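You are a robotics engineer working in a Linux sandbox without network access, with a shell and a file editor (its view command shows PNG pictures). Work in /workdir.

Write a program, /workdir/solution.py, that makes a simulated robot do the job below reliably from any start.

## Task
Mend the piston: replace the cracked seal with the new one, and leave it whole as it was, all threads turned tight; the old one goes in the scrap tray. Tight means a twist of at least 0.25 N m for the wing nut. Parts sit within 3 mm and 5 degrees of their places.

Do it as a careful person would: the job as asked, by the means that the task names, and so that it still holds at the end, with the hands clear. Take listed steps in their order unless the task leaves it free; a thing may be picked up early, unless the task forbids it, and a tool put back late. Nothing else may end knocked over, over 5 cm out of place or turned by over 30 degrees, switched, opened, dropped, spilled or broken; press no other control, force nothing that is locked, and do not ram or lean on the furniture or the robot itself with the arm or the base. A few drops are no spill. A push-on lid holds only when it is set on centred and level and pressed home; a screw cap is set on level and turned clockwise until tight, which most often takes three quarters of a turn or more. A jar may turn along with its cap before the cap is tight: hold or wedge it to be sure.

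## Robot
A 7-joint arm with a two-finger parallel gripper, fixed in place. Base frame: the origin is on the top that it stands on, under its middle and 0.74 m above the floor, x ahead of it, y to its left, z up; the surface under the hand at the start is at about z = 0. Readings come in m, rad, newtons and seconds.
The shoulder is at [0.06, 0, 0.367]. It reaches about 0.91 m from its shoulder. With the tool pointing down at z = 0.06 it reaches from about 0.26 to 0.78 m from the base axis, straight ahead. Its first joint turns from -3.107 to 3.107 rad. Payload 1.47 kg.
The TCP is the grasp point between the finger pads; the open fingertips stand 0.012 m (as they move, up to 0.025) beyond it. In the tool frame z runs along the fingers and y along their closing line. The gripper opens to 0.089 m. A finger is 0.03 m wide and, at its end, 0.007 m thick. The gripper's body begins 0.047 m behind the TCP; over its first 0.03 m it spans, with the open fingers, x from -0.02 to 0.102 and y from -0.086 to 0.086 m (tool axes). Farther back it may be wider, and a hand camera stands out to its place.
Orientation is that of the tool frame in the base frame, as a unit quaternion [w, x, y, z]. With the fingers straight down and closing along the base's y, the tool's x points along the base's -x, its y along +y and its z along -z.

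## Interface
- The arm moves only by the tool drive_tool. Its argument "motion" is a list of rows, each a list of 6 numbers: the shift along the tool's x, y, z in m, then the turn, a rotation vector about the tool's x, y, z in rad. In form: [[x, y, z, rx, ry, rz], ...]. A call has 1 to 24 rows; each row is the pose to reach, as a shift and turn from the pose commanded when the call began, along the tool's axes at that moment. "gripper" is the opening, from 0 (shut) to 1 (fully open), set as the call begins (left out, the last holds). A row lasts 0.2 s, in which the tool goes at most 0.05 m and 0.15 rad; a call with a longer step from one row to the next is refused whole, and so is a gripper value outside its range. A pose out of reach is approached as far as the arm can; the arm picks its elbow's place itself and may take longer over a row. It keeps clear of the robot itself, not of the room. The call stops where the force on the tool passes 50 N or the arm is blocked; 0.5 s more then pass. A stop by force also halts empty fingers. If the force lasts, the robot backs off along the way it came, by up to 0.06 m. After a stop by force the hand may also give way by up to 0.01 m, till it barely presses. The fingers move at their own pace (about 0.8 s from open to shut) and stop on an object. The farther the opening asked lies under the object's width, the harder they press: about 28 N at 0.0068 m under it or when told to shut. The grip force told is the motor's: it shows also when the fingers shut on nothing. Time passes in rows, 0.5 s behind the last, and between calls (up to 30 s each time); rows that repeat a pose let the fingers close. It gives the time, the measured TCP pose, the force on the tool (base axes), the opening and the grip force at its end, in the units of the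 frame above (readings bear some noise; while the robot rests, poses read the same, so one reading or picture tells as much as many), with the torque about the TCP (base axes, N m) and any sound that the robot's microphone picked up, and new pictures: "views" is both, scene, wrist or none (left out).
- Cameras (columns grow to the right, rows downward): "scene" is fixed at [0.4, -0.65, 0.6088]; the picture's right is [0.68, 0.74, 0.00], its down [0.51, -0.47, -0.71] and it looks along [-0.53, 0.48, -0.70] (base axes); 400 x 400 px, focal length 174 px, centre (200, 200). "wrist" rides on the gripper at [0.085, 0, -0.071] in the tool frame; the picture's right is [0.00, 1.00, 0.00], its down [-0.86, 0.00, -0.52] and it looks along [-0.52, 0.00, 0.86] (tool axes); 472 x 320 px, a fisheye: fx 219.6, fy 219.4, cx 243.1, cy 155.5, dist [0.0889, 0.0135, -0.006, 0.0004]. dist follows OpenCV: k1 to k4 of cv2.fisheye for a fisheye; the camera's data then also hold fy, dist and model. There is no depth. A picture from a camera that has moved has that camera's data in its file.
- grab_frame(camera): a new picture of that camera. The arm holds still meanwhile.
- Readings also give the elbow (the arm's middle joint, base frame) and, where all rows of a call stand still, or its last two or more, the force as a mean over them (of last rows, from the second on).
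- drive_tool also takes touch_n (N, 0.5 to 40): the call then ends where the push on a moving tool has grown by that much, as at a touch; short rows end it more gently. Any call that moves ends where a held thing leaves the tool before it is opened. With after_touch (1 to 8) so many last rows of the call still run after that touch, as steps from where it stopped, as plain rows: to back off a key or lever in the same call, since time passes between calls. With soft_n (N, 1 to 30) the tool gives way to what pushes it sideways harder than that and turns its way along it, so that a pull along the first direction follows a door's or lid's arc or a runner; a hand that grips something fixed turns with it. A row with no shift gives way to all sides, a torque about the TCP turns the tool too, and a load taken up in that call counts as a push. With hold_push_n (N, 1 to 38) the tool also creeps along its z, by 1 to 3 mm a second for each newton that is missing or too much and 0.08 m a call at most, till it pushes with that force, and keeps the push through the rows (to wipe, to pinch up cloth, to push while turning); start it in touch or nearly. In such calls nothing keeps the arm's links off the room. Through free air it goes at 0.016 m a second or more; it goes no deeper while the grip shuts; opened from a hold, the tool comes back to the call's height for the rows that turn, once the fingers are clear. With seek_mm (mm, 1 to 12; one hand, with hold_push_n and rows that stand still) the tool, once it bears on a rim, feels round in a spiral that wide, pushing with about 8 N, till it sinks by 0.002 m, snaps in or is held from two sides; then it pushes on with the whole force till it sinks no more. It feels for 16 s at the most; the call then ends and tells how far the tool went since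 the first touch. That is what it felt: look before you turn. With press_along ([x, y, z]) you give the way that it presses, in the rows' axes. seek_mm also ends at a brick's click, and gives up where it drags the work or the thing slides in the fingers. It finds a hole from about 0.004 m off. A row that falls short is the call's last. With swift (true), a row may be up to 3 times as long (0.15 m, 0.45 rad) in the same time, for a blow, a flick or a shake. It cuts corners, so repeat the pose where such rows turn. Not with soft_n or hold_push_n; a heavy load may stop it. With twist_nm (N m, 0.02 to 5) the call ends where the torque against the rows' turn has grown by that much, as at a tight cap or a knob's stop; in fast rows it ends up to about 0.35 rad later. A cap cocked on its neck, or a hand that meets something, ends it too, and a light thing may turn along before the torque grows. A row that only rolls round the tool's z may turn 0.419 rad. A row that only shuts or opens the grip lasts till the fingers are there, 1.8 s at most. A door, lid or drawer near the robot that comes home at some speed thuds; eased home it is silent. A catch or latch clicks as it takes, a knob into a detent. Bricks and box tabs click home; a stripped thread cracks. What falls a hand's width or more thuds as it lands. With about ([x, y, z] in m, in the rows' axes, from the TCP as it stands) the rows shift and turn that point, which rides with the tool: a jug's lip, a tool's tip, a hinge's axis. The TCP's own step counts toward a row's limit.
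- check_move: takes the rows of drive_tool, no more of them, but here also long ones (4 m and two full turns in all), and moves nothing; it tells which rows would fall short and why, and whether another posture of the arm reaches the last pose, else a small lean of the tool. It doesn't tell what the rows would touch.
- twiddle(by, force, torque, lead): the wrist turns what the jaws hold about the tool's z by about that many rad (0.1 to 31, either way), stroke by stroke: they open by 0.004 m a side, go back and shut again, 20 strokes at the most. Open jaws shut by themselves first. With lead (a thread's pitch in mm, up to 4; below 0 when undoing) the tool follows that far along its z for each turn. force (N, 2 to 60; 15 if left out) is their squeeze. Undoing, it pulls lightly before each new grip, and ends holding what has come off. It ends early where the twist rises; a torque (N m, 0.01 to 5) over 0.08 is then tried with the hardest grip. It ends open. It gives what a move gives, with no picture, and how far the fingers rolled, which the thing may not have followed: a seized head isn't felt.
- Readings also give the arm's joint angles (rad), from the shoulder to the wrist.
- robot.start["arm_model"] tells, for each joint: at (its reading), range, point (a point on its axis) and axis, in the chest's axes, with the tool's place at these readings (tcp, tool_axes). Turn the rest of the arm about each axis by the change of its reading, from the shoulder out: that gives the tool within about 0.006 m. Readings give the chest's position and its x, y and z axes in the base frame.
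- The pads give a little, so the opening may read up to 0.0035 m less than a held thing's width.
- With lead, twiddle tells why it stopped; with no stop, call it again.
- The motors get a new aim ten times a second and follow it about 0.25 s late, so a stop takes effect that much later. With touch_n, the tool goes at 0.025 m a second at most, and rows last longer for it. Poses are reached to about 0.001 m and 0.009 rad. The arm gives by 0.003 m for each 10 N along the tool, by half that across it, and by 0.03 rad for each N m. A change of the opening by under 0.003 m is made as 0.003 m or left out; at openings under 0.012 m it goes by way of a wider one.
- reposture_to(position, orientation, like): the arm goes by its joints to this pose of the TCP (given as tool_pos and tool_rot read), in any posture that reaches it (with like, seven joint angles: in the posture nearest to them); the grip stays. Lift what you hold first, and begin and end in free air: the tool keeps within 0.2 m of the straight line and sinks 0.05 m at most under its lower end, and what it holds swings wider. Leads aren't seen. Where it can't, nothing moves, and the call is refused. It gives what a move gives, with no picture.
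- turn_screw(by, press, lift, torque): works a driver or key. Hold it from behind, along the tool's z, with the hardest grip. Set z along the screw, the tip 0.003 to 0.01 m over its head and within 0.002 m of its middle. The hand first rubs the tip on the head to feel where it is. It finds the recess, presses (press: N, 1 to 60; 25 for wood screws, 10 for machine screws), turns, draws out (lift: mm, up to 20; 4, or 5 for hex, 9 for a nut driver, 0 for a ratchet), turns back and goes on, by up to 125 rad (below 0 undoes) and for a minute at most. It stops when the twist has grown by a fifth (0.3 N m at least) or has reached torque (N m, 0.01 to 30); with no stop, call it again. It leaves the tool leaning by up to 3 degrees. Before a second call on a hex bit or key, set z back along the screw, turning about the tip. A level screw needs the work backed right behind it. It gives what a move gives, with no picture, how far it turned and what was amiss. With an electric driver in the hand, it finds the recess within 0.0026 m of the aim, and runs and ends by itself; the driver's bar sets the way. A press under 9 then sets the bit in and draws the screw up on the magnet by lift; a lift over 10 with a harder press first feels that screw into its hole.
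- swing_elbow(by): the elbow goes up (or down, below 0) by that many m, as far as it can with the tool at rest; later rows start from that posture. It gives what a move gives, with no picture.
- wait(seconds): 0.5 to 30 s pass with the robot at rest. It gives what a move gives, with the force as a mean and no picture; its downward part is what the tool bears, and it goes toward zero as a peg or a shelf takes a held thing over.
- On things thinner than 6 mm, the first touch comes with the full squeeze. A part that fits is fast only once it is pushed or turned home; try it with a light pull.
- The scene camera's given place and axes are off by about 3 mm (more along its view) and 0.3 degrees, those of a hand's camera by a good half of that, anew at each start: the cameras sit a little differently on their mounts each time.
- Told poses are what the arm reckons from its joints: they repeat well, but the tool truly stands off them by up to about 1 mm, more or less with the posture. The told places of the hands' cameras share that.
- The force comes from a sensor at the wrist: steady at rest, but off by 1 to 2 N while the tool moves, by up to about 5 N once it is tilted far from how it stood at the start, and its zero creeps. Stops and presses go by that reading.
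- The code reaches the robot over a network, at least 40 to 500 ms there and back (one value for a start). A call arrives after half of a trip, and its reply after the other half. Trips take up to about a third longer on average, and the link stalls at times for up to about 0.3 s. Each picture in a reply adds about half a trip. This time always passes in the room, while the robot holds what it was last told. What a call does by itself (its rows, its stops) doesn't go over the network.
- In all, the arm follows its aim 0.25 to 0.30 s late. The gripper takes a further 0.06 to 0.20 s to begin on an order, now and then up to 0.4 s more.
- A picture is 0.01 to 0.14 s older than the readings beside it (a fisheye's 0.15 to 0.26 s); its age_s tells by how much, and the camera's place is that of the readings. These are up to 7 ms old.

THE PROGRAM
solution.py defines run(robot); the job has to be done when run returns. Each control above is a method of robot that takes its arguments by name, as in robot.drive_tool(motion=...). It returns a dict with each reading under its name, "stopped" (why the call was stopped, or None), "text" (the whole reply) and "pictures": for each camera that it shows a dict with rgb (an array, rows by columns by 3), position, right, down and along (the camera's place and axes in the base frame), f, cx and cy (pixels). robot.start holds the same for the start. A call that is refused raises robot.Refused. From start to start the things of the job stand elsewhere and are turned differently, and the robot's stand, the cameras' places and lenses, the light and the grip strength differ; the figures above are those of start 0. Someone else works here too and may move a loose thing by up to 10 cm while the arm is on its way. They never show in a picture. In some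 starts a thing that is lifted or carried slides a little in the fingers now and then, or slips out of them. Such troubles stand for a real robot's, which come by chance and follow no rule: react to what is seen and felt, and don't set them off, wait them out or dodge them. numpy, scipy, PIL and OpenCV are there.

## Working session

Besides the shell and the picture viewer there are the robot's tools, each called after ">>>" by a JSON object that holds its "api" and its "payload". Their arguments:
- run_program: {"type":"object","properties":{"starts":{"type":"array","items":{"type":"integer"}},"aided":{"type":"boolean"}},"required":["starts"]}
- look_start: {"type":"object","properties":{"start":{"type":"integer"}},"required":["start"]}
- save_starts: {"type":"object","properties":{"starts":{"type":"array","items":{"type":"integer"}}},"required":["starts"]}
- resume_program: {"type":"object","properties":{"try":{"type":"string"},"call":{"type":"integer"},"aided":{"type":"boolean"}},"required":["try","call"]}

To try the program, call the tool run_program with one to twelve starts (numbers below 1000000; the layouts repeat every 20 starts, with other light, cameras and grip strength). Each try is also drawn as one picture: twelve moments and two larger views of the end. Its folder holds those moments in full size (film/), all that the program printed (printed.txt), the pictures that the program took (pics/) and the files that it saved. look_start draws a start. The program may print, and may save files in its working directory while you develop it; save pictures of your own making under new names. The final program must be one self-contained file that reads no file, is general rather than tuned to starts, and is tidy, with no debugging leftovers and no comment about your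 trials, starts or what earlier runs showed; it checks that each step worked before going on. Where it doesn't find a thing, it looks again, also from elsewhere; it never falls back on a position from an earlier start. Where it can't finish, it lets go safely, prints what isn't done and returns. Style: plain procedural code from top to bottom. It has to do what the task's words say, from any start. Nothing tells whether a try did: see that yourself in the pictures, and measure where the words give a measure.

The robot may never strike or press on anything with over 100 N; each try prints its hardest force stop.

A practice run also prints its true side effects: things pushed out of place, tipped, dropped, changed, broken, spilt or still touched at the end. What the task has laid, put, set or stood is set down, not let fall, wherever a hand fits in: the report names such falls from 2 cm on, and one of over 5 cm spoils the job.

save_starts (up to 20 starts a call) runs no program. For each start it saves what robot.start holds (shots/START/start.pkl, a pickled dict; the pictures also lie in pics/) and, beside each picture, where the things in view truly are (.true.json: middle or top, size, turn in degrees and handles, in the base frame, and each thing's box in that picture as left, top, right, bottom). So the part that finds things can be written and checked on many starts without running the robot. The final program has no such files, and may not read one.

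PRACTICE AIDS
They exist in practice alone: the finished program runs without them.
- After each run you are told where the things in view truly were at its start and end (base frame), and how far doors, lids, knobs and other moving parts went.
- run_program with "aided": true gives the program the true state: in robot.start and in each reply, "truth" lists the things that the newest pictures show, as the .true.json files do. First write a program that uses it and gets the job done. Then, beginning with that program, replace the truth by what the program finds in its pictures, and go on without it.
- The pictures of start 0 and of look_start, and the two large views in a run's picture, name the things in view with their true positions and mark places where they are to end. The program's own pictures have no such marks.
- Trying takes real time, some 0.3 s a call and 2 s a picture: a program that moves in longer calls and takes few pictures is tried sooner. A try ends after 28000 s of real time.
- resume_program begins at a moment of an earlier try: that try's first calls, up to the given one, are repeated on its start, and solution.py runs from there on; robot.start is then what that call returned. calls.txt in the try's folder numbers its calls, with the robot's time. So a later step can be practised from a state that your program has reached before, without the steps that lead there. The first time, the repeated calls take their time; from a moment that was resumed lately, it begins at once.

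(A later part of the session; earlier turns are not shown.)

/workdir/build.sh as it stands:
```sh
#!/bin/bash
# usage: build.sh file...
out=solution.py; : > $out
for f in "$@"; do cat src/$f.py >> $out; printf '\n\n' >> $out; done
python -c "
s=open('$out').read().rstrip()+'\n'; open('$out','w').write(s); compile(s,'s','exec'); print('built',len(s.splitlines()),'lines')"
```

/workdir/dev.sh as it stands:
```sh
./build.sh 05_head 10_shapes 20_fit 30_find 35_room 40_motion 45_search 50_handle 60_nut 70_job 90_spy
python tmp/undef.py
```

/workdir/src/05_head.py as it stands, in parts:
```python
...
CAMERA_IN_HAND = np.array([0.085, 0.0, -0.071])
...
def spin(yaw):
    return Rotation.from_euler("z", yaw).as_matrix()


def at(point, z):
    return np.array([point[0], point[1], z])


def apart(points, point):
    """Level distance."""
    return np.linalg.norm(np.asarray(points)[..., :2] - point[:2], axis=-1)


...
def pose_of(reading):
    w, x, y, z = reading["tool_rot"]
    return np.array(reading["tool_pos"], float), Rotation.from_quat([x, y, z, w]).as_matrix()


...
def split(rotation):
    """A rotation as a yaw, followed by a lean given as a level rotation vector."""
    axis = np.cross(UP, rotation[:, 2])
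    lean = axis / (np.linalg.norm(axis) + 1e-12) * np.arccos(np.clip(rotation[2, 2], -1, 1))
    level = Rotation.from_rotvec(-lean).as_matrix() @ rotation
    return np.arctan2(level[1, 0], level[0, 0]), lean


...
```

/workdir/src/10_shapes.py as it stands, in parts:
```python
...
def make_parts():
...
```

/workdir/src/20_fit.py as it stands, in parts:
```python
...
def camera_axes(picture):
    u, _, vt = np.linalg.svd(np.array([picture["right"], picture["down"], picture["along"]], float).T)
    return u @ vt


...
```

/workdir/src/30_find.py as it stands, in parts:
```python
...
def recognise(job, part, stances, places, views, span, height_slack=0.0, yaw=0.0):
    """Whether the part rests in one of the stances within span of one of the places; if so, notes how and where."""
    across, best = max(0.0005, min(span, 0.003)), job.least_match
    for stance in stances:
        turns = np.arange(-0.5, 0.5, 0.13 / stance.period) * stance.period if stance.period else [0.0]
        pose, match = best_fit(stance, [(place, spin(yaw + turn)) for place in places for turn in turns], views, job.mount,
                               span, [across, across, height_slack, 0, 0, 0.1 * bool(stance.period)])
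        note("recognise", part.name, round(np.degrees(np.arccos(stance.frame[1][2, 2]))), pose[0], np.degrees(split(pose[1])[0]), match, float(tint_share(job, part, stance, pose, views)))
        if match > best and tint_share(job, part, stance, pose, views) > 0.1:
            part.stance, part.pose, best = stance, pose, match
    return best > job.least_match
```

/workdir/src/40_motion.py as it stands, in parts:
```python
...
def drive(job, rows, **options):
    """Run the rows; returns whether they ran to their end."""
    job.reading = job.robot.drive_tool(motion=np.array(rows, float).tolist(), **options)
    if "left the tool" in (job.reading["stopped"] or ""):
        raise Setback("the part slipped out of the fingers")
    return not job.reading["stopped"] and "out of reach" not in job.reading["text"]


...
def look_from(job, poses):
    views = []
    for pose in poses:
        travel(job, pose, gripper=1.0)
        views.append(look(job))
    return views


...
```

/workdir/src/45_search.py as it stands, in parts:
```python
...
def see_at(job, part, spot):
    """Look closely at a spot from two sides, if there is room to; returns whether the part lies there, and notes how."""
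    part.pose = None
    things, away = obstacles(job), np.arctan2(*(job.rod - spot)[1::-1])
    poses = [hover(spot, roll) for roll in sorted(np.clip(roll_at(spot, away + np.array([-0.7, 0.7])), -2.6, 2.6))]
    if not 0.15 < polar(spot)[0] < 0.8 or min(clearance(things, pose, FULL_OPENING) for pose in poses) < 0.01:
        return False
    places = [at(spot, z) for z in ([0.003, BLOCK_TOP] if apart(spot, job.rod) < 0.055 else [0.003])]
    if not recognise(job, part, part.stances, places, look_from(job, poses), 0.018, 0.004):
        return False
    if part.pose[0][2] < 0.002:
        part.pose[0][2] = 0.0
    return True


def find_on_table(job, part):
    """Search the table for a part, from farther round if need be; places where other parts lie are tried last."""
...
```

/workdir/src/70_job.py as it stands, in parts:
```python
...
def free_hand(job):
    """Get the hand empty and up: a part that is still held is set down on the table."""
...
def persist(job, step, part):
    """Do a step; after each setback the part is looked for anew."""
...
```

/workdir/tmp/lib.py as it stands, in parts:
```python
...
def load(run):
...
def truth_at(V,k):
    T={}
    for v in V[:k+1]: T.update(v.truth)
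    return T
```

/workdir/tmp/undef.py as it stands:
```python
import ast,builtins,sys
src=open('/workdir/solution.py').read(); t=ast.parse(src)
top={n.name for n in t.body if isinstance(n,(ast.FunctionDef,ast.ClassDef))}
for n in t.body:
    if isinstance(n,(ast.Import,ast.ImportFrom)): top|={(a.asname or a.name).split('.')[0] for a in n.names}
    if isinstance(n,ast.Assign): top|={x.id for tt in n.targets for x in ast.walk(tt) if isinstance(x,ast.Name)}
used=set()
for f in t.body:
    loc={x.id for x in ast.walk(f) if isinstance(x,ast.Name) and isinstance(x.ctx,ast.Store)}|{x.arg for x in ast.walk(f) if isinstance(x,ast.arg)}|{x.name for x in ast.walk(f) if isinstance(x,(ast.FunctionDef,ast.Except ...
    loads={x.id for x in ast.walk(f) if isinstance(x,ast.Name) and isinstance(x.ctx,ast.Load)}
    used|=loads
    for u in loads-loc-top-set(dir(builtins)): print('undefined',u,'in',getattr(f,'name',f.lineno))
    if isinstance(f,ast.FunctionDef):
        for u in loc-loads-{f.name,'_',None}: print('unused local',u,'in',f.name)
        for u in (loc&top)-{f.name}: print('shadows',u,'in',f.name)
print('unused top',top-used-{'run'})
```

```bash
cd /workdir; cat > tmp/conf.py <<'E'
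import sys,os
os.environ['OMP_NUM_THREADS']='1'; os.environ['OPENBLAS_NUM_THREADS']='1'
exec(open('tmp/lib.py').read())
exec(open('src/30_find.py').read())
cv2.setNumThreads(1)
OUT=[]
def note(*a):
    if a[0]=='recognise': OUT.append(a)
import re,time
runs=sorted(r+'/' for r in os.listdir('runs') if r.startswith(('017','018')))[int(sys.argv[1])::2]
for run in runs:
    V,m,rod=load(run)
    stack=float([l for l in open('runs/'+run+'log.txt') if l.startswith('stack')][-1].split()[-1])
    job=SimpleNamespace(mount=m,least_match=0.72*stack); done=set()
    for k in range(len(V)-1):
        a,b=V[k],V[k+1]
        if not(abs(a.tool[0][2]-0.185)<0.004 and abs(b.tool[0][2]-0.185)<0.004 and apart(a.tool[0],b.tool[0])<0.004 and apart(a.tool[0],rod)>0.03 and a.opening>0.08): continue
        T=truth_at(V,k+1); near=[t for n,t in T.items() if n in('seal','cracked seal','wing nut','spreader','valve weight') and apart(np.array(t['centre']),a.tool[0])<0.025]
        true=(near[0]['name'],near[0]['tilt']) if near else ('none',0)
        if true in done: continue
        done.add(true)
        P=make_parts()
        for p in vars(P).values():
            if p.name!=true[0] and not (true[0] in('spreader','wing nut','valve weight','none') or (p.name=='wing nut' and true[0]=='seal')): continue
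            OUT.clear(); t0=time.time()
            ok=recognise(job,p,p.stances,[at(a.tool[0],0.003)],[a,b],0.018,0.004)
            print(run[:-1],f'{job.least_match:.2f}',true,'<-',p.name,'YES' if ok else 'no ',' '.join(f'{o[2]}:{o[5]:.2f}/{o[6]:.2f}' for o in OUT),f'{time.time()-t0:.0f}s',flush=True)
E
(python tmp/conf.py 0 > tmp/c0.txt 2>&1 & python tmp/conf.py 1 > tmp/c1.txt 2>&1; wait); cat tmp/c0.txt tmp/c1.txt | sort -k3,6 | cut -c1-150
```

```text
017_start0 0.35 ('cracked seal', 0) <- cracked seal YES 0:0.48/0.51 98:0.23/0.48 180:0.39/0.51 1s
017_start12 0.32 ('cracked seal', 0) <- cracked seal YES 0:0.44/0.50 98:0.22/0.34 180:0.33/0.55 1s
017_start13 0.27 ('cracked seal', 0) <- cracked seal YES 0:0.34/0.47 98:0.22/0.45 180:0.33/0.47 1s
017_start6 0.32 ('cracked seal', 0) <- cracked seal YES 0:0.47/0.47 98:0.24/0.41 180:0.35/0.48 1s
018_start21 0.26 ('cracked seal', 0) <- cracked seal YES 0:0.35/0.54 98:0.17/0.24 180:0.30/0.52 1s
018_start22 0.37 ('cracked seal', 0) <- cracked seal YES 0:0.50/0.43 98:0.19/0.31 180:0.36/0.53 1s
018_start23 0.36 ('cracked seal', 0) <- cracked seal YES 0:0.44/0.52 98:0.22/0.46 180:0.40/0.57 1s
018_start24 0.29 ('cracked seal', 0) <- cracked seal YES 0:0.38/0.43 98:0.18/0.43 180:0.39/0.46 1s
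018_start25 0.37 ('cracked seal', 0) <- cracked seal YES 0:0.48/0.51 98:0.22/0.52 180:0.43/0.55 1s
018_start27 0.29 ('cracked seal', 0) <- cracked seal YES 0:0.35/0.49 98:0.17/0.51 180:0.28/0.54 1s
018_start28 0.31 ('cracked seal', 0) <- cracked seal YES 0:0.42/0.54 98:0.20/0.34 180:0.28/0.53 1s
018_start29 0.33 ('cracked seal', 0) <- cracked seal YES 0:0.45/0.47 98:0.22/0.50 180:0.32/0.53 1s
018_start30 0.36 ('cracked seal', 0) <- cracked seal YES 0:0.47/0.44 98:0.21/0.45 180:0.37/0.50 1s
018_start31 0.33 ('cracked seal', 0) <- cracked seal YES 0:0.39/0.51 98:0.22/0.51 180:0.41/0.54 1s
018_start34 0.27 ('cracked seal', 0) <- cracked seal YES 0:0.34/0.57 98:0.21/0.25 180:0.25/0.52 1s
018_start35 0.34 ('cracked seal', 0) <- cracked seal YES 0:0.46/0.47 98:0.23/0.47 180:0.38/0.53 1s
018_start29 0.33 ('none', 0) <- cracked seal no  0:0.14/0.00 98:0.21/0.00 180:0.10/0.00 1s
018_start29 0.33 ('none', 0) <- seal no  0:0.14/0.00 98:0.21/0.00 180:0.10/0.00 1s
018_start29 0.33 ('none', 0) <- spreader no  0:0.10/0.00 120:0.20/0.00 180:0.13/0.00 1s
018_start29 0.33 ('none', 0) <- valve weight no  0:0.08/0.04 122:0.15/0.07 180:0.12/0.06 1s
018_start29 0.33 ('none', 0) <- wing nut no  0:0.11/0.04 96:0.16/0.01 123:0.20/0.01 180:0.13/0.00 3s
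017_start0 0.35 ('seal', 0) <- seal YES 0:0.70/0.56 98:0.25/0.40 180:0.44/0.51 1s
017_start12 0.32 ('seal', 0) <- seal YES 0:0.70/0.60 98:0.27/0.59 180:0.36/0.64 1s
017_start13 0.27 ('seal', 0) <- seal YES 0:0.61/0.66 98:0.23/0.32 180:0.38/0.71 1s
017_start6 0.32 ('seal', 0) <- seal YES 0:0.69/0.53 98:0.30/0.31 180:0.39/0.54 1s
018_start21 0.26 ('seal', 0) <- seal YES 0:0.64/0.57 98:0.22/0.47 180:0.32/0.58 1s
018_start22 0.37 ('seal', 0) <- seal YES 0:0.74/0.59 98:0.30/0.49 180:0.39/0.65 1s
018_start23 0.36 ('seal', 0) <- seal YES 0:0.71/0.54 98:0.28/0.53 180:0.40/0.51 1s
018_start24 0.29 ('seal', 0) <- seal YES 0:0.62/0.59 98:0.19/0.60 180:0.35/0.53 1s
018_start25 0.37 ('seal', 0) <- seal YES 0:0.75/0.56 98:0.27/0.38 180:0.43/0.52 1s
018_start27 0.29 ('seal', 0) <- seal YES 0:0.61/0.60 98:0.22/0.56 180:0.29/0.52 1s
018_start28 0.31 ('seal', 0) <- seal YES 0:0.67/0.52 98:0.23/0.52 180:0.37/0.49 1s
018_start29 0.33 ('seal', 0) <- seal YES 0:0.70/0.56 98:0.22/0.53 180:0.44/0.58 1s
018_start30 0.36 ('seal', 0) <- seal YES 0:0.70/0.42 98:0.26/0.36 180:0.40/0.44 1s
018_start31 0.33 ('seal', 0) <- seal YES 0:0.72/0.59 98:0.27/0.50 180:0.41/0.61 1s
018_start34 0.27 ('seal', 0) <- seal YES 0:0.54/0.53 98:0.20/0.51 180:0.38/0.51 1s
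018_start35 0.34 ('seal', 0) <- seal YES 0:0.74/0.60 98:0.30/0.59 180:0.39/0.62 1s
017_start0 0.35 ('seal', 0) <- wing nut no  0:0.20/0.20 96:0.29/0.23 123:0.30/0.17 180:0.21/0.16 3s
017_start12 0.32 ('seal', 0) <- wing nut no  0:0.23/0.24 96:0.27/0.25 123:0.27/0.24 180:0.25/0.22 3s
017_start13 0.27 ('seal', 0) <- wing nut YES 0:0.20/0.17 96:0.27/0.21 123:0.27/0.26 180:0.19/0.17 3s
017_start6 0.32 ('seal', 0) <- wing nut no  0:0.24/0.18 96:0.28/0.19 123:0.31/0.20 180:0.26/0.18 3s
018_start21 0.26 ('seal', 0) <- wing nut YES 0:0.23/0.18 96:0.26/0.22 123:0.25/0.22 180:0.20/0.18 3s
018_start22 0.37 ('seal', 0) <- wing nut no  0:0.24/0.18 96:0.34/0.20 123:0.30/0.19 180:0.25/0.17 3s
018_start23 0.36 ('seal', 0) <- wing nut no  0:0.22/0.23 96:0.30/0.22 123:0.29/0.18 180:0.26/0.16 3s
018_start24 0.29 ('seal', 0) <- wing nut YES 0:0.19/0.21 96:0.33/0.19 123:0.28/0.18 180:0.21/0.20 3s
018_start25 0.37 ('seal', 0) <- wing nut no  0:0.21/0.24 96:0.32/0.15 123:0.34/0.14 180:0.23/0.14 3s
018_start27 0.29 ('seal', 0) <- wing nut YES 0:0.19/0.10 96:0.29/0.18 123:0.31/0.19 180:0.20/0.12 3s
018_start28 0.31 ('seal', 0) <- wing nut no  0:0.20/0.27 96:0.29/0.18 123:0.28/0.17 180:0.26/0.25 3s
018_start29 0.33 ('seal', 0) <- wing nut no  0:0.23/0.19 96:0.28/0.18 123:0.25/0.24 180:0.20/0.20 3s
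018_start30 0.36 ('seal', 0) <- wing nut no  0:0.26/0.12 96:0.32/0.19 123:0.29/0.17 180:0.22/0.20 3s
018_start31 0.33 ('seal', 0) <- wing nut no  0:0.24/0.24 96:0.28/0.23 123:0.28/0.20 180:0.23/0.14 3s
018_start34 0.27 ('seal', 0) <- wing nut no  0:0.20/0.25 96:0.24/0.22 123:0.26/0.12 180:0.21/0.22 3s
018_start35 0.34 ('seal', 0) <- wing nut no  0:0.21/0.17 96:0.32/0.18 123:0.31/0.22 180:0.21/0.17 3s
018_start21 0.26 ('spreader', 0) <- cracked seal no  0:0.25/0.02 98:0.22/0.02 180:0.24/0.02 1s
018_start24 0.29 ('spreader', 0) <- cracked seal no  0:0.22/0.01 98:0.21/0.01 180:0.25/0.01 1s
018_start25 0.37 ('spreader', 0) <- cracked seal no  0:0.22/0.00 98:0.21/0.04 180:0.26/0.01 1s
018_start35 0.34 ('spreader', 0) <- cracked seal no  0:0.25/0.03 98:0.21/0.03 180:0.23/0.05 1s
018_start21 0.26 ('spreader', 0) <- seal no  0:0.25/0.01 98:0.22/0.01 180:0.24/0.01 1s
018_start24 0.29 ('spreader', 0) <- seal no  0:0.22/0.02 98:0.21/0.01 180:0.25/0.01 1s
018_start25 0.37 ('spreader', 0) <- seal no  0:0.22/0.01 98:0.21/0.01 180:0.26/0.01 1s
018_start35 0.34 ('spreader', 0) <- seal no  0:0.25/0.01 98:0.21/0.01 180:0.23/0.01 1s
018_start21 0.26 ('spreader', 0) <- spreader YES 0:0.65/0.66 120:0.29/0.62 180:0.20/0.46 1s
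018_start24 0.29 ('spreader', 0) <- spreader YES 0:0.60/0.69 120:0.26/0.61 180:0.29/0.48 1s
018_start25 0.37 ('spreader', 0) <- spreader YES 0:0.69/0.64 120:0.26/0.51 180:0.27/0.44 1s
018_start35 0.34 ('spreader', 0) <- spreader YES 0:0.71/0.61 120:0.30/0.49 180:0.27/0.50 1s
018_start21 0.26 ('spreader', 0) <- valve weight no  0:0.25/0.00 122:0.35/0.01 180:0.30/0.00 1s
018_start24 0.29 ('spreader', 0) <- valve weight no  0:0.28/0.00 122:0.27/0.03 180:0.28/0.00 1s
018_start25 0.37 ('spreader', 0) <- valve weight no  0:0.26/0.00 122:0.31/0.00 180:0.29/0.00 1s
018_start35 0.34 ('spreader', 0) <- valve weight no  0:0.30/0.00 122:0.36/0.00 180:0.30/0.00 1s
018_start21 0.26 ('spreader', 0) <- wing nut YES 0:0.23/0.21 96:0.24/0.33 123:0.24/0.39 180:0.31/0.24 3s
018_start24 0.29 ('spreader', 0) <- wing nut no  0:0.23/0.18 96:0.24/0.15 123:0.23/0.25 180:0.28/0.25 3s
018_start25 0.37 ('spreader', 0) <- wing nut no  0:0.23/0.28 96:0.29/0.24 123:0.25/0.30 180:0.35/0.26 3s
018_start35 0.34 ('spreader', 0) <- wing nut YES 0:0.26/0.17 96:0.30/0.24 123:0.25/0.15 180:0.35/0.14 3s
017_start0 0.35 ('valve weight', 0) <- cracked seal no  0:0.15/0.07 98:0.20/0.09 180:0.18/0.07 1s
017_start0 0.35 ('valve weight', 0) <- seal no  0:0.15/0.00 98:0.20/0.00 180:0.18/0.00 1s
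017_start0 0.35 ('valve weight', 0) <- spreader no  0:0.26/0.00 120:0.28/0.00 180:0.24/0.00 1s
017_start0 0.35 ('valve weight', 0) <- valve weight YES 0:0.55/0.65 122:0.31/0.63 180:0.42/0.44 1s
017_start0 0.35 ('valve weight', 0) <- wing nut no  0:0.19/0.00 96:0.22/0.00 123:0.27/0.00 180:0.24/0.00 3s
018_start23 0.36 ('valve weight', 0) <- cracked seal no  0:0.16/0.07 98:0.19/0.05 180:0.22/0.07 1s
018_start23 0.36 ('valve weight', 0) <- seal no  0:0.16/0.00 98:0.19/0.00 180:0.22/0.00 1s
018_start23 0.36 ('valve weight', 0) <- spreader no  0:0.27/0.00 120:0.30/0.00 180:0.24/0.00 1s
018_start23 0.36 ('valve weight', 0) <- valve weight YES 0:0.62/0.68 122:0.29/0.60 180:0.44/0.49 1s
018_start23 0.36 ('valve weight', 0) <- wing nut no  0:0.17/0.00 96:0.23/0.00 123:0.24/0.00 180:0.23/0.00 2s
018_start31 0.33 ('valve weight', 0) <- cracked seal no  0:0.16/0.10 98:0.23/0.06 180:0.15/0.08 1s
018_start31 0.33 ('valve weight', 0) <- seal no  0:0.16/0.00 98:0.23/0.00 180:0.15/0.00 1s
018_start31 0.33 ('valve weight', 0) <- spreader no  0:0.26/0.00 120:0.27/0.00 180:0.18/0.00 1s
018_start31 0.33 ('valve weight', 0) <- valve weight YES 0:0.53/0.63 122:0.29/0.59 180:0.32/0.43 1s
018_start31 0.33 ('valve weight', 0) <- wing nut no  0:0.19/0.00 96:0.26/0.00 123:0.23/0.00 180:0.26/0.00 3s
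017_start6 0.32 ('wing nut', 0) <- cracked seal no  0:0.15/0.09 98:0.21/0.00 180:0.24/0.04 1s
017_start6 0.32 ('wing nut', 0) <- seal no  0:0.15/0.00 98:0.21/0.00 180:0.24/0.00 1s
017_start6 0.32 ('wing nut', 0) <- spreader no  0:0.21/0.16 120:0.26/0.20 180:0.20/0.12 1s
017_start6 0.32 ('wing nut', 0) <- valve weight no  0:0.21/0.06 122:0.27/0.01 180:0.27/0.08 1s
017_start6 0.32 ('wing nut', 0) <- wing nut YES 0:0.61/0.40 96:0.28/0.12 123:0.29/0.22 180:0.32/0.34 3s
018_start29 0.33 ('wing nut', 123) <- cracked seal no  0:0.10/0.01 98:0.15/0.01 180:0.10/0.00 1s
018_start29 0.33 ('wing nut', 123) <- seal no  0:0.10/0.00 98:0.15/0.00 180:0.10/0.00 1s
018_start29 0.33 ('wing nut', 123) <- spreader no  0:0.15/0.23 120:0.16/0.24 180:0.12/0.19 1s
018_start29 0.33 ('wing nut', 123) <- valve weight no  0:0.13/0.07 122:0.16/0.04 180:0.14/0.07 1s
018_start29 0.33 ('wing nut', 123) <- wing nut YES 0:0.21/0.14 96:0.28/0.19 123:0.52/0.26 180:0.21/0.15 3s
```

```bash
cd /workdir; cat > tmp/ed.py <<'E'
def edit(name, *pairs):
    p=f'/workdir/src/{name}.py'; s=open(p).read()
    for a,b in pairs:
        assert s.count(a)==1,(name,s.count(a),a)
        s=s.replace(a,b)
    open(p,'w').write(s)
E
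python - <<'E'
exec(open('tmp/ed.py').read())
edit('30_find',
('''    """Whether the part rests in one of the stances within span of one of the places; if so, notes how and where."""
    across, best = max(0.0005, min(span, 0.003)), job.least_match
''','''    """Look for the part in these stances within span of the places, and note how and where it rests.

    Returns by what factor its edges match better than they must, or 0 if it is not there.
    """
    across, best = max(0.0005, min(span, 0.003)), 0.0
'''),
("        if match > best and tint_share","        if match > max(best, job.least_match) and tint_share"),
("    return best > job.least_match","    return best / job.least_match"))
edit('45_search',
('''    if not recognise(job, part, part.stances, places, look_from(job, poses), 0.018, 0.004):
        return False
''','''    beside_others = any(other.pose is not None and apart(other.pose[0], spot) < 0.04 for other in vars(job.parts).values())
    needed = 1.4 if part is job.parts.nut and beside_others else 1.0      # bits of round parts can pass for the nut
    if recognise(job, part, part.stances, places, look_from(job, poses), 0.018, 0.004) < needed:
        part.pose = None
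        return False
'''))
E
cat > src/81_try.py <<'E'
def run(robot):
    start, parts = robot.start, make_parts()
    job = SimpleNamespace(robot=robot, reading=start, parts=parts, covered=None, last_roll=0.0)
    drive(job, [np.zeros(6)], views="wrist")
    job.bracket = pose_of(job.reading)[1] @ CAMERA_IN_HAND @ camera_axes(job.reading["pictures"]["wrist"])
    job.rod, job.rod_yaw, job.least_match = np.array([0.106, -0.389, 0.0]), np.radians(134.66), 0.72 * 0.4564
    job.mount = np.array([-0.2, -1.4, 2.4, -8.3, 3.1, 2.3]) / 1000
    job.block = (job.rod, spin(np.radians(134.9)))
    for p in (parts.weight, parts.spreader, parts.new_seal): p.pose = (at(job.rod, p.seat), np.eye(3))
    parts.old_seal.pose = (np.array([0.335, -0.539, 0.004]), np.eye(3))
    note("=====", "screw_on", "nut", job)
    free_hand(job)
    find_on_table(job, parts.nut)
    persist(job, screw_on, parts.nut)
    persist(job, scrap, parts.old_seal)
E
./build.sh 05_head 10_shapes 20_fit 30_find 35_room 40_motion 45_search 50_handle 60_nut 70_job 81_try 90_spy
```

```text
built 1404 lines
```

>>> {"api": "resume_program", "payload": {"try": "runs/018_start29", "call": 271, "aided": true}}

```text
start 29: the program ran to its end; ended at 1141 s after 305 calls; force stops 0; side effects: none; picture: runs/022_start29/film.png
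truly, at the start (base frame, m): seal middle [0.274, -0.403, 0.009], turned -117.0 degrees; spreader middle [0.106, -0.389, 0.082], turned 135.0 degrees; valve weight middle [0.106, -0.389, 0.104], turned 135.0 degrees; wing nut middle [0.106, -0.389, 0.125], turned 135.0 degrees; cracked seal middle [0.106, -0.389, 0.074], turned 135.0 degrees; scrap tray top [0.338, -0.538, 0.004], turned 151.0 degrees
truly, at the end (base frame, m): piston body middle [0.106, -0.389, 0.059], turned 135.0 degrees; seal middle [0.106, -0.388, 0.075], turned -133.0 degrees; spreader middle [0.105, -0.389, 0.083], turned -165.0 degrees; valve weight middle [0.106, -0.389, 0.104], turned -150.0 degrees; wing nut middle [0.13, -0.301, 0.009], turned 76.0 degrees; cracked seal middle [0.335, -0.539, 0.013], turned 106.0 degrees; scrap tray top [0.338, -0.538, 0.004], turned 151.0 degrees; frog middle [0.219, -0.106, 0.038], turned 147.0 degrees; scrap tray middle [0.338, -0.538, 0.016], turned 151.0 degrees; leaflet middle [-0.1, -0.616, 0.133], turned 138.0 degrees
Setback: the fingers met something on the way to the wing nut.
Setback: the fingers met something on the way to the wing nut.
Setback: the fingers met something on the way to the wing nut.
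Setback: the fingers met something on the way to the wing nut.
Setback: the fingers met something on the way to the wing nut.
Setback: the fingers met something on the way to the wing nut.
Setback: the fingers met something on the way to the wing nut.
Setback: the fingers met something on the way to the wing nut.
Setback: the fingers met something on the way to the wing nut.
Setback: the fingers met something on the way to the wing nut.
nut)
    ~~~~~~~^^^^^^^^^^^^^^^^^^^^^^^^^^
  File "solution.py", line 1270, in persist
    raise Failure(f"the {part.name} could not be handled")
<run_path>.Failure: the wing nut could not be handled
```

```bash
cd /workdir; sed -n '/^spots/,$p' runs/022_start29/log.txt | cut -c1-170 | head -95
```

```text
spots wing nut [(([ 131., -306.]), 0.27), (([-252., -782.]), 0.25), (([ 134., -282.]), 0.2), (([-194., -809.]), 0.18), (([ -87., -722.]), 0.17), (([-162., -552.]), 0.17),
   #14 drive 570.9 [ 130.9 -305.8  184.5] y-147 l0 0.0884 [0.3, 0.9, 0.5] -0.01 
   #15 drive 571.8 [ 131.  -305.9  184.8] y-147 l0 0.0884 [0.3, 0.9, 0.5] -0.01 
   #16 drive 576.7 [ 131.  -306.3  184.7] y48 l0 0.0884 [0.1, 0.8, 0.6] 0.0 
   #17 drive 579.8 [ 131.5 -307.   185. ] y-46 l0 0.0884 [-0.2, 0.6, 0.6] 0.0 
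   #18 drive 580.7 [ 131.4 -306.9  184.9] y-46 l0 0.0884 [-0.2, 0.5, 0.5] 0.0 
recognise wing nut 0 [ 133.4 -301.2    1.9] 92.3259 0.2389 0.1594
recognise wing nut 96 [ 124.9 -300.3    3.5] 164.2290 0.3035 0.1843
recognise wing nut 123 [ 127.3 -301.1    0.4] 165.8105 0.5055 0.2654
recognise wing nut 180 [ 132.8 -301.4    0.7] 1.1815 0.2079 0.1605
grip wing nut -0.0019 0.0510 False [ -6000. -22000.      0.]
   #19 drive 588.2 [ 117.7 -299.7  185.6] y102 l16 0.0802 [0.0, 0.6, 0.7] -0.04 
   #20 drive 590.7 [ 113.8 -298.   185. ] y166 l23 0.0802 [-0.3, 0.6, 0.4] -0.04 
   #21 drive 592.2 [ 111.8 -297.4   77.6] y165 l23 0.0802 [0.2, 0.6, 0.8] -0.06 
   #22 drive 593.1 [ 112.  -297.1   77.7] y165 l23 0.0802 [0.1, 0.7, 0.6] -0.05 
recognise wing nut 123 [ 127.2 -300.9    0. ] 165.3203 0.4443 0.1999
grip wing nut -0.0010 0.0510 False [ -6000. -22000.      0.]
   #23 drive 594.9 [ 113.4 -297.2   55.5] y165 l23 0.0717 [0.0, 0.6, 0.4] -0.04 
   #24 drive 596.1 [ 113.4 -296.4   50.4] y165 l23 0.0711 [-0.1, 1.9, 0.4] -0.06 stopped in row 3: TOUCH
SETBACK the fingers met something on the way to the wing nut
   #25 drive 597.4 [ 112.8 -297.2   50.9] y165 l23 0.0833 [0.0, 0.4, 0.4] -0.04 
   #26 drive 599.1 [ 113.5 -296.5  184.2] y165 l23 0.0833 [-0.2, 0.7, 0.5] -0.05 
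   #27 drive 601.4 [ 113.1 -296.   330.9] y165 l23 0.0833 [0.0, 0.6, 0.2] -0.05 
   #28 drive 602.4 [ 113.4 -296.4  330.8] y165 l23 0.0833 [0.0, 0.6, 0.1] -0.05 
   #29 drive 604.3 [ 106.  -390.2  185. ] y148 l0 0.0887 [0.5, 0.6, 0.4] -0.01 
   #30 drive 605.2 [ 105.9 -390.   185.5] y148 l0 0.0887 [0.4, 0.6, 0.3] -0.01 
   #31 drive 608.5 [ 106.1 -388.4  184.4] y45 l0 0.0887 [0.2, 0.6, 0.8] 0.0 
   #32 drive 609.4 [ 106.1 -388.6  184.4] y45 l0 0.0887 [0.5, 0.7, 0.8] 0.0 
recognise wing nut 0 [ 106.2 -389.8  110.4] -29.5300 0.1555 0.0151
   #33 drive 611.6 [ 105.4 -388.5  330.6] y45 l0 0.0887 [0.4, 0.6, 0.5] 0.0 
   #34 drive 613.7 [ -52.6 -456.5  379.2] y76 l25 0.0887 [0.2, 0.4, 0.6] -0.01 
   #35 drive 614.6 [ -52.4 -456.3  379.3] y76 l24 0.0887 [0.1, 0.5, 0.4] 0.0 
   #36 drive 616.1 [  35.7 -379.2  379.2] y87 l25 0.0887 [0.4, 0.1, 0.4] -0.02 
   #37 drive 617.0 [  35.7 -379.   379.6] y87 l25 0.0887 [0.2, 0.0, 0.6] -0.01 
   #38 drive 618.8 [ 122.7 -526.8  379. ] y97 l24 0.0887 [0.1, 0.7, 0.4] -0.01 
   #39 drive 619.7 [ 122.7 -526.6  379.3] y97 l25 0.0887 [0.2, 0.6, 0.4] -0.02 
   #40 drive 621.6 [ 276.5 -417.5  380.6] y117 l24 0.0887 [0.6, 0.4, 0.7] -0.05 
   #41 drive 622.5 [ 276.2 -418.   380.8] y117 l24 0.0887 [0.3, 0.5, 0.6] -0.04 
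   #42 drive 624.1 [ 170.6 -362.9  378.7] y107 l25 0.0887 [0.0, 0.4, 0.6] -0.02 
   #43 drive 624.9 [ 171.3 -363.4  379. ] y107 l25 0.0887 [0.1, 0.2, 0.4] -0.02 
spot tray [ 334.2 -538.5    0. ] 0.7706
spots wing nut [(([ 131., -289.]), 0.3), (([ 124., -314.]), 0.26), (([-254., -782.]), 0.25), (([-194., -809.]), 0.18), (([ -87., -724.]), 0.17), (([-162., -552.]), 0.17),
   #44 drive 630.3 [ 130.1 -289.2  185.1] y-144 l0 0.0887 [0.5, 0.7, 0.7] 0.0 
   #45 drive 631.2 [ 130.  -289.2  185.4] y-144 l0 0.0887 [0.4, 0.8, 0.9] 0.0 
   #46 drive 636.1 [ 130.  -288.8  185.3] y50 l0 0.0887 [0.3, 1.0, 0.3] -0.01 
   #47 drive 639.2 [ 131.4 -289.   184.4] y-45 l0 0.0887 [0.2, 0.5, 0.6] 0.0 
   #48 drive 640.1 [ 131.4 -289.   184.3] y-45 l0 0.0887 [0.1, 0.4, 0.6] 0.0 
recognise wing nut 0 [ 132.8 -300.6    2.5] 89.8654 0.2050 0.1701
recognise wing nut 96 [ 124.7 -299.9    3.5] 164.0288 0.2937 0.2177
recognise wing nut 123 [ 127.  -301.1    0.7] 165.7780 0.4841 0.2886
recognise wing nut 180 [ 132.7 -300.3   -2.5] -24.0306 0.1970 0.1715
grip wing nut -0.0016 0.0510 False [ -6000. -22000.      0.]
   #49 drive 647.5 [ 118.4 -295.1  184.9] y103 l16 0.0809 [0.4, 0.3, 0.8] -0.03 
   #50 drive 650.1 [ 112.9 -297.6  185.3] y166 l23 0.0809 [0.0, 0.4, 0.6] -0.04 
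   #51 drive 651.6 [ 112.3 -297.3   77.4] y166 l23 0.0809 [-0.2, 0.5, 0.7] -0.06 
   #52 drive 652.5 [ 112.8 -296.9   77.7] y166 l23 0.0809 [-0.1, 0.6, 0.5] -0.04 
recognise wing nut 123 [ 127.3 -300.9    0. ] 165.4322 0.4161 0.1835
grip wing nut -0.0013 0.0510 False [ -6000. -22000.      0.]
   #53 drive 654.2 [ 112.8 -297.3   56.2] y166 l23 0.0707 [0.2, 0.5, 0.5] -0.04 
   #54 drive 655.5 [ 113.  -297.    50.6] y166 l23 0.0707 [0.2, 1.5, 0.9] -0.05 stopped in row 3: TOUCH
SETBACK the fingers met something on the way to the wing nut
   #55 drive 656.8 [ 113.  -297.1   50.6] y166 l23 0.083 [0.0, 0.5, 0.4] -0.04 
   #56 drive 658.5 [ 112.1 -297.3  185.6] y165 l23 0.083 [0.2, 0.2, 0.4] -0.03 
   #57 drive 660.8 [ 112.1 -297.9  330. ] y165 l23 0.083 [0.0, 0.9, 0.5] -0.07 
   #58 drive 661.8 [ 112.  -298.   329.8] y165 l23 0.083 [0.1, 0.6, 0.3] -0.06 
   #59 drive 663.4 [ 106.8 -388.6  183.9] y149 l0 0.0887 [0.5, 0.3, 0.9] 0.0 
   #60 drive 664.3 [ 106.6 -388.3  184.2] y149 l0 0.0887 [0.5, 0.5, 0.7] 0.0 
   #61 drive 667.7 [ 105.8 -389.1  185.4] y45 l0 0.0887 [0.4, 0.4, 0.4] 0.0 
   #62 drive 668.5 [ 105.7 -389.1  185.4] y45 l0 0.0887 [0.2, 0.5, 0.4] -0.01 
recognise wing nut 0 [ 106.2 -389.3  123.2] -30.1728 0.1269 0.0192
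   #63 drive 670.9 [ 106.2 -389.1  330.2] y45 l0 0.0887 [0.7, 0.9, 0.8] 0.0 
   #64 drive 673.2 [ -53.4 -456.   379.2] y76 l25 0.0887 [0.5, 0.7, 0.6] -0.02 
   #65 drive 674.0 [ -53.1 -455.9  379.5] y76 l25 0.0887 [0.4, 0.9, 0.7] -0.01 
   #66 drive 675.8 [  36.5 -379.3  380.1] y86 l25 0.0887 [0.3, 0.5, 0.7] -0.02 
   #67 drive 676.6 [  36.1 -379.6  380.1] y86 l25 0.0887 [0.3, 0.4, 0.6] -0.02 
   #68 drive 678.4 [ 123.2 -526.5  380.4] y97 l25 0.0887 [0.2, 0.8, 0.7] -0.02 
   #69 drive 679.3 [ 122.9 -526.   380.3] y97 l25 0.0887 [0.2, 0.4, 0.4] -0.02 
   #70 drive 681.2 [ 276.1 -417.8  379.7] y117 l25 0.0887 [-0.1, 0.4, 0.3] -0.01 
   #71 drive 682.1 [ 276.3 -417.8  379.6] y117 l25 0.0887 [-0.1, 0.4, 0.4] -0.01 
   #72 drive 683.8 [ 171.1 -362.6  379.4] y107 l25 0.0887 [0.0, 0.7, 0.6] -0.02 
   #73 drive 684.6 [ 171.2 -362.8  379.7] y107 l25 0.0887 [0.2, 0.5, 0.5] -0.03 
spot tray [ 334.  -538.7    0. ] 0.7680
spots wing nut [(([ 131., -289.]), 0.31), (([ 124., -314.]), 0.26), (([-254., -784.]), 0.24), (([-196., -812.]), 0.18), (([ -87., -724.]), 0.18), (([-162., -552.]), 0.17)
   #74 drive 690.1 [ 131.3 -289.9  184.8] y-144 l0 0.0887 [0.0, 0.7, 0.6] -0.01 
   #75 drive 691.0 [ 131.2 -289.7  184.6] y-144 l0 0.0887 [0.0, 0.6, 0.5] -0.01 
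   #76 drive 695.9 [ 131.7 -289.3  185. ] y50 l0 0.0887 [0.0, 0.4, 0.5] 0.0 
   #77 drive 699.0 [ 130.8 -289.2  185.2] y-45 l0 0.0887 [0.1, 0.7, 0.6] -0.02 
   #78 drive 699.9 [ 130.9 -288.9  185.3] y-45 l0 0.0887 [0.2, 0.5, 0.7] -0.01 
recognise wing nut 0 [ 133.  -300.6    1.9] 88.7713 0.2048 0.1895
recognise wing nut 96 [ 124.7 -299.8    3.8] 164.5675 0.2945 0.2541
recognise wing nut 123 [ 127.1 -300.9    0.8] 165.8147 0.5352 0.3285
recognise wing nut 180 [ 137.6 -301.4    1.8] 14.7916 0.1974 0.2061
grip wing nut -0.0016 0.0510 False [ -6000. -22000.      0.]
   #79 drive 707.4 [ 118.  -294.8  185.1] y102 l16 0.0809 [0.2, 0.4, 0.6] -0.04 
   #80 drive 709.9 [ 113.  -297.4  184.7] y166 l23 0.0809 [0.1, 0.8, 0.8] -0.06 
```

```bash
cd /workdir && ls && ls src && wc -l src/* && cat dev.sh build.sh
```

```text
build.sh
dev.sh
pics
runs
shots
solution.py
src
start0
tmp
05_head.py
10_shapes.py
20_fit.py
30_find.py
35_room.py
40_motion.py
45_search.py
50_handle.py
60_nut.py
70_job.py
80_aided.py
81_try.py
90_spy.py
  160 src/05_head.py
   85 src/10_shapes.py
  164 src/20_fit.py
  126 src/30_find.py
   66 src/35_room.py
  121 src/40_motion.py
   85 src/45_search.py
  244 src/50_handle.py
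   90 src/60_nut.py
  140 src/70_job.py
  185 src/80_aided.py
   15 src/81_try.py
   86 src/90_spy.py
 1567 total
./build.sh 05_head 10_shapes 20_fit 30_find 35_room 40_motion 45_search 50_handle 60_nut 70_job 90_spy
python tmp/undef.py
#!/bin/bash
# usage: build.sh file...
out=solution.py; : > $out
for f in "$@"; do cat src/$f.py >> $out; printf '\n\n' >> $out; done
python -c "
s=open('$out').read().rstrip()+'\n'; open('$out','w').write(s); compile(s,'s','exec'); print('built',len(s.splitlines()),'lines')"
```

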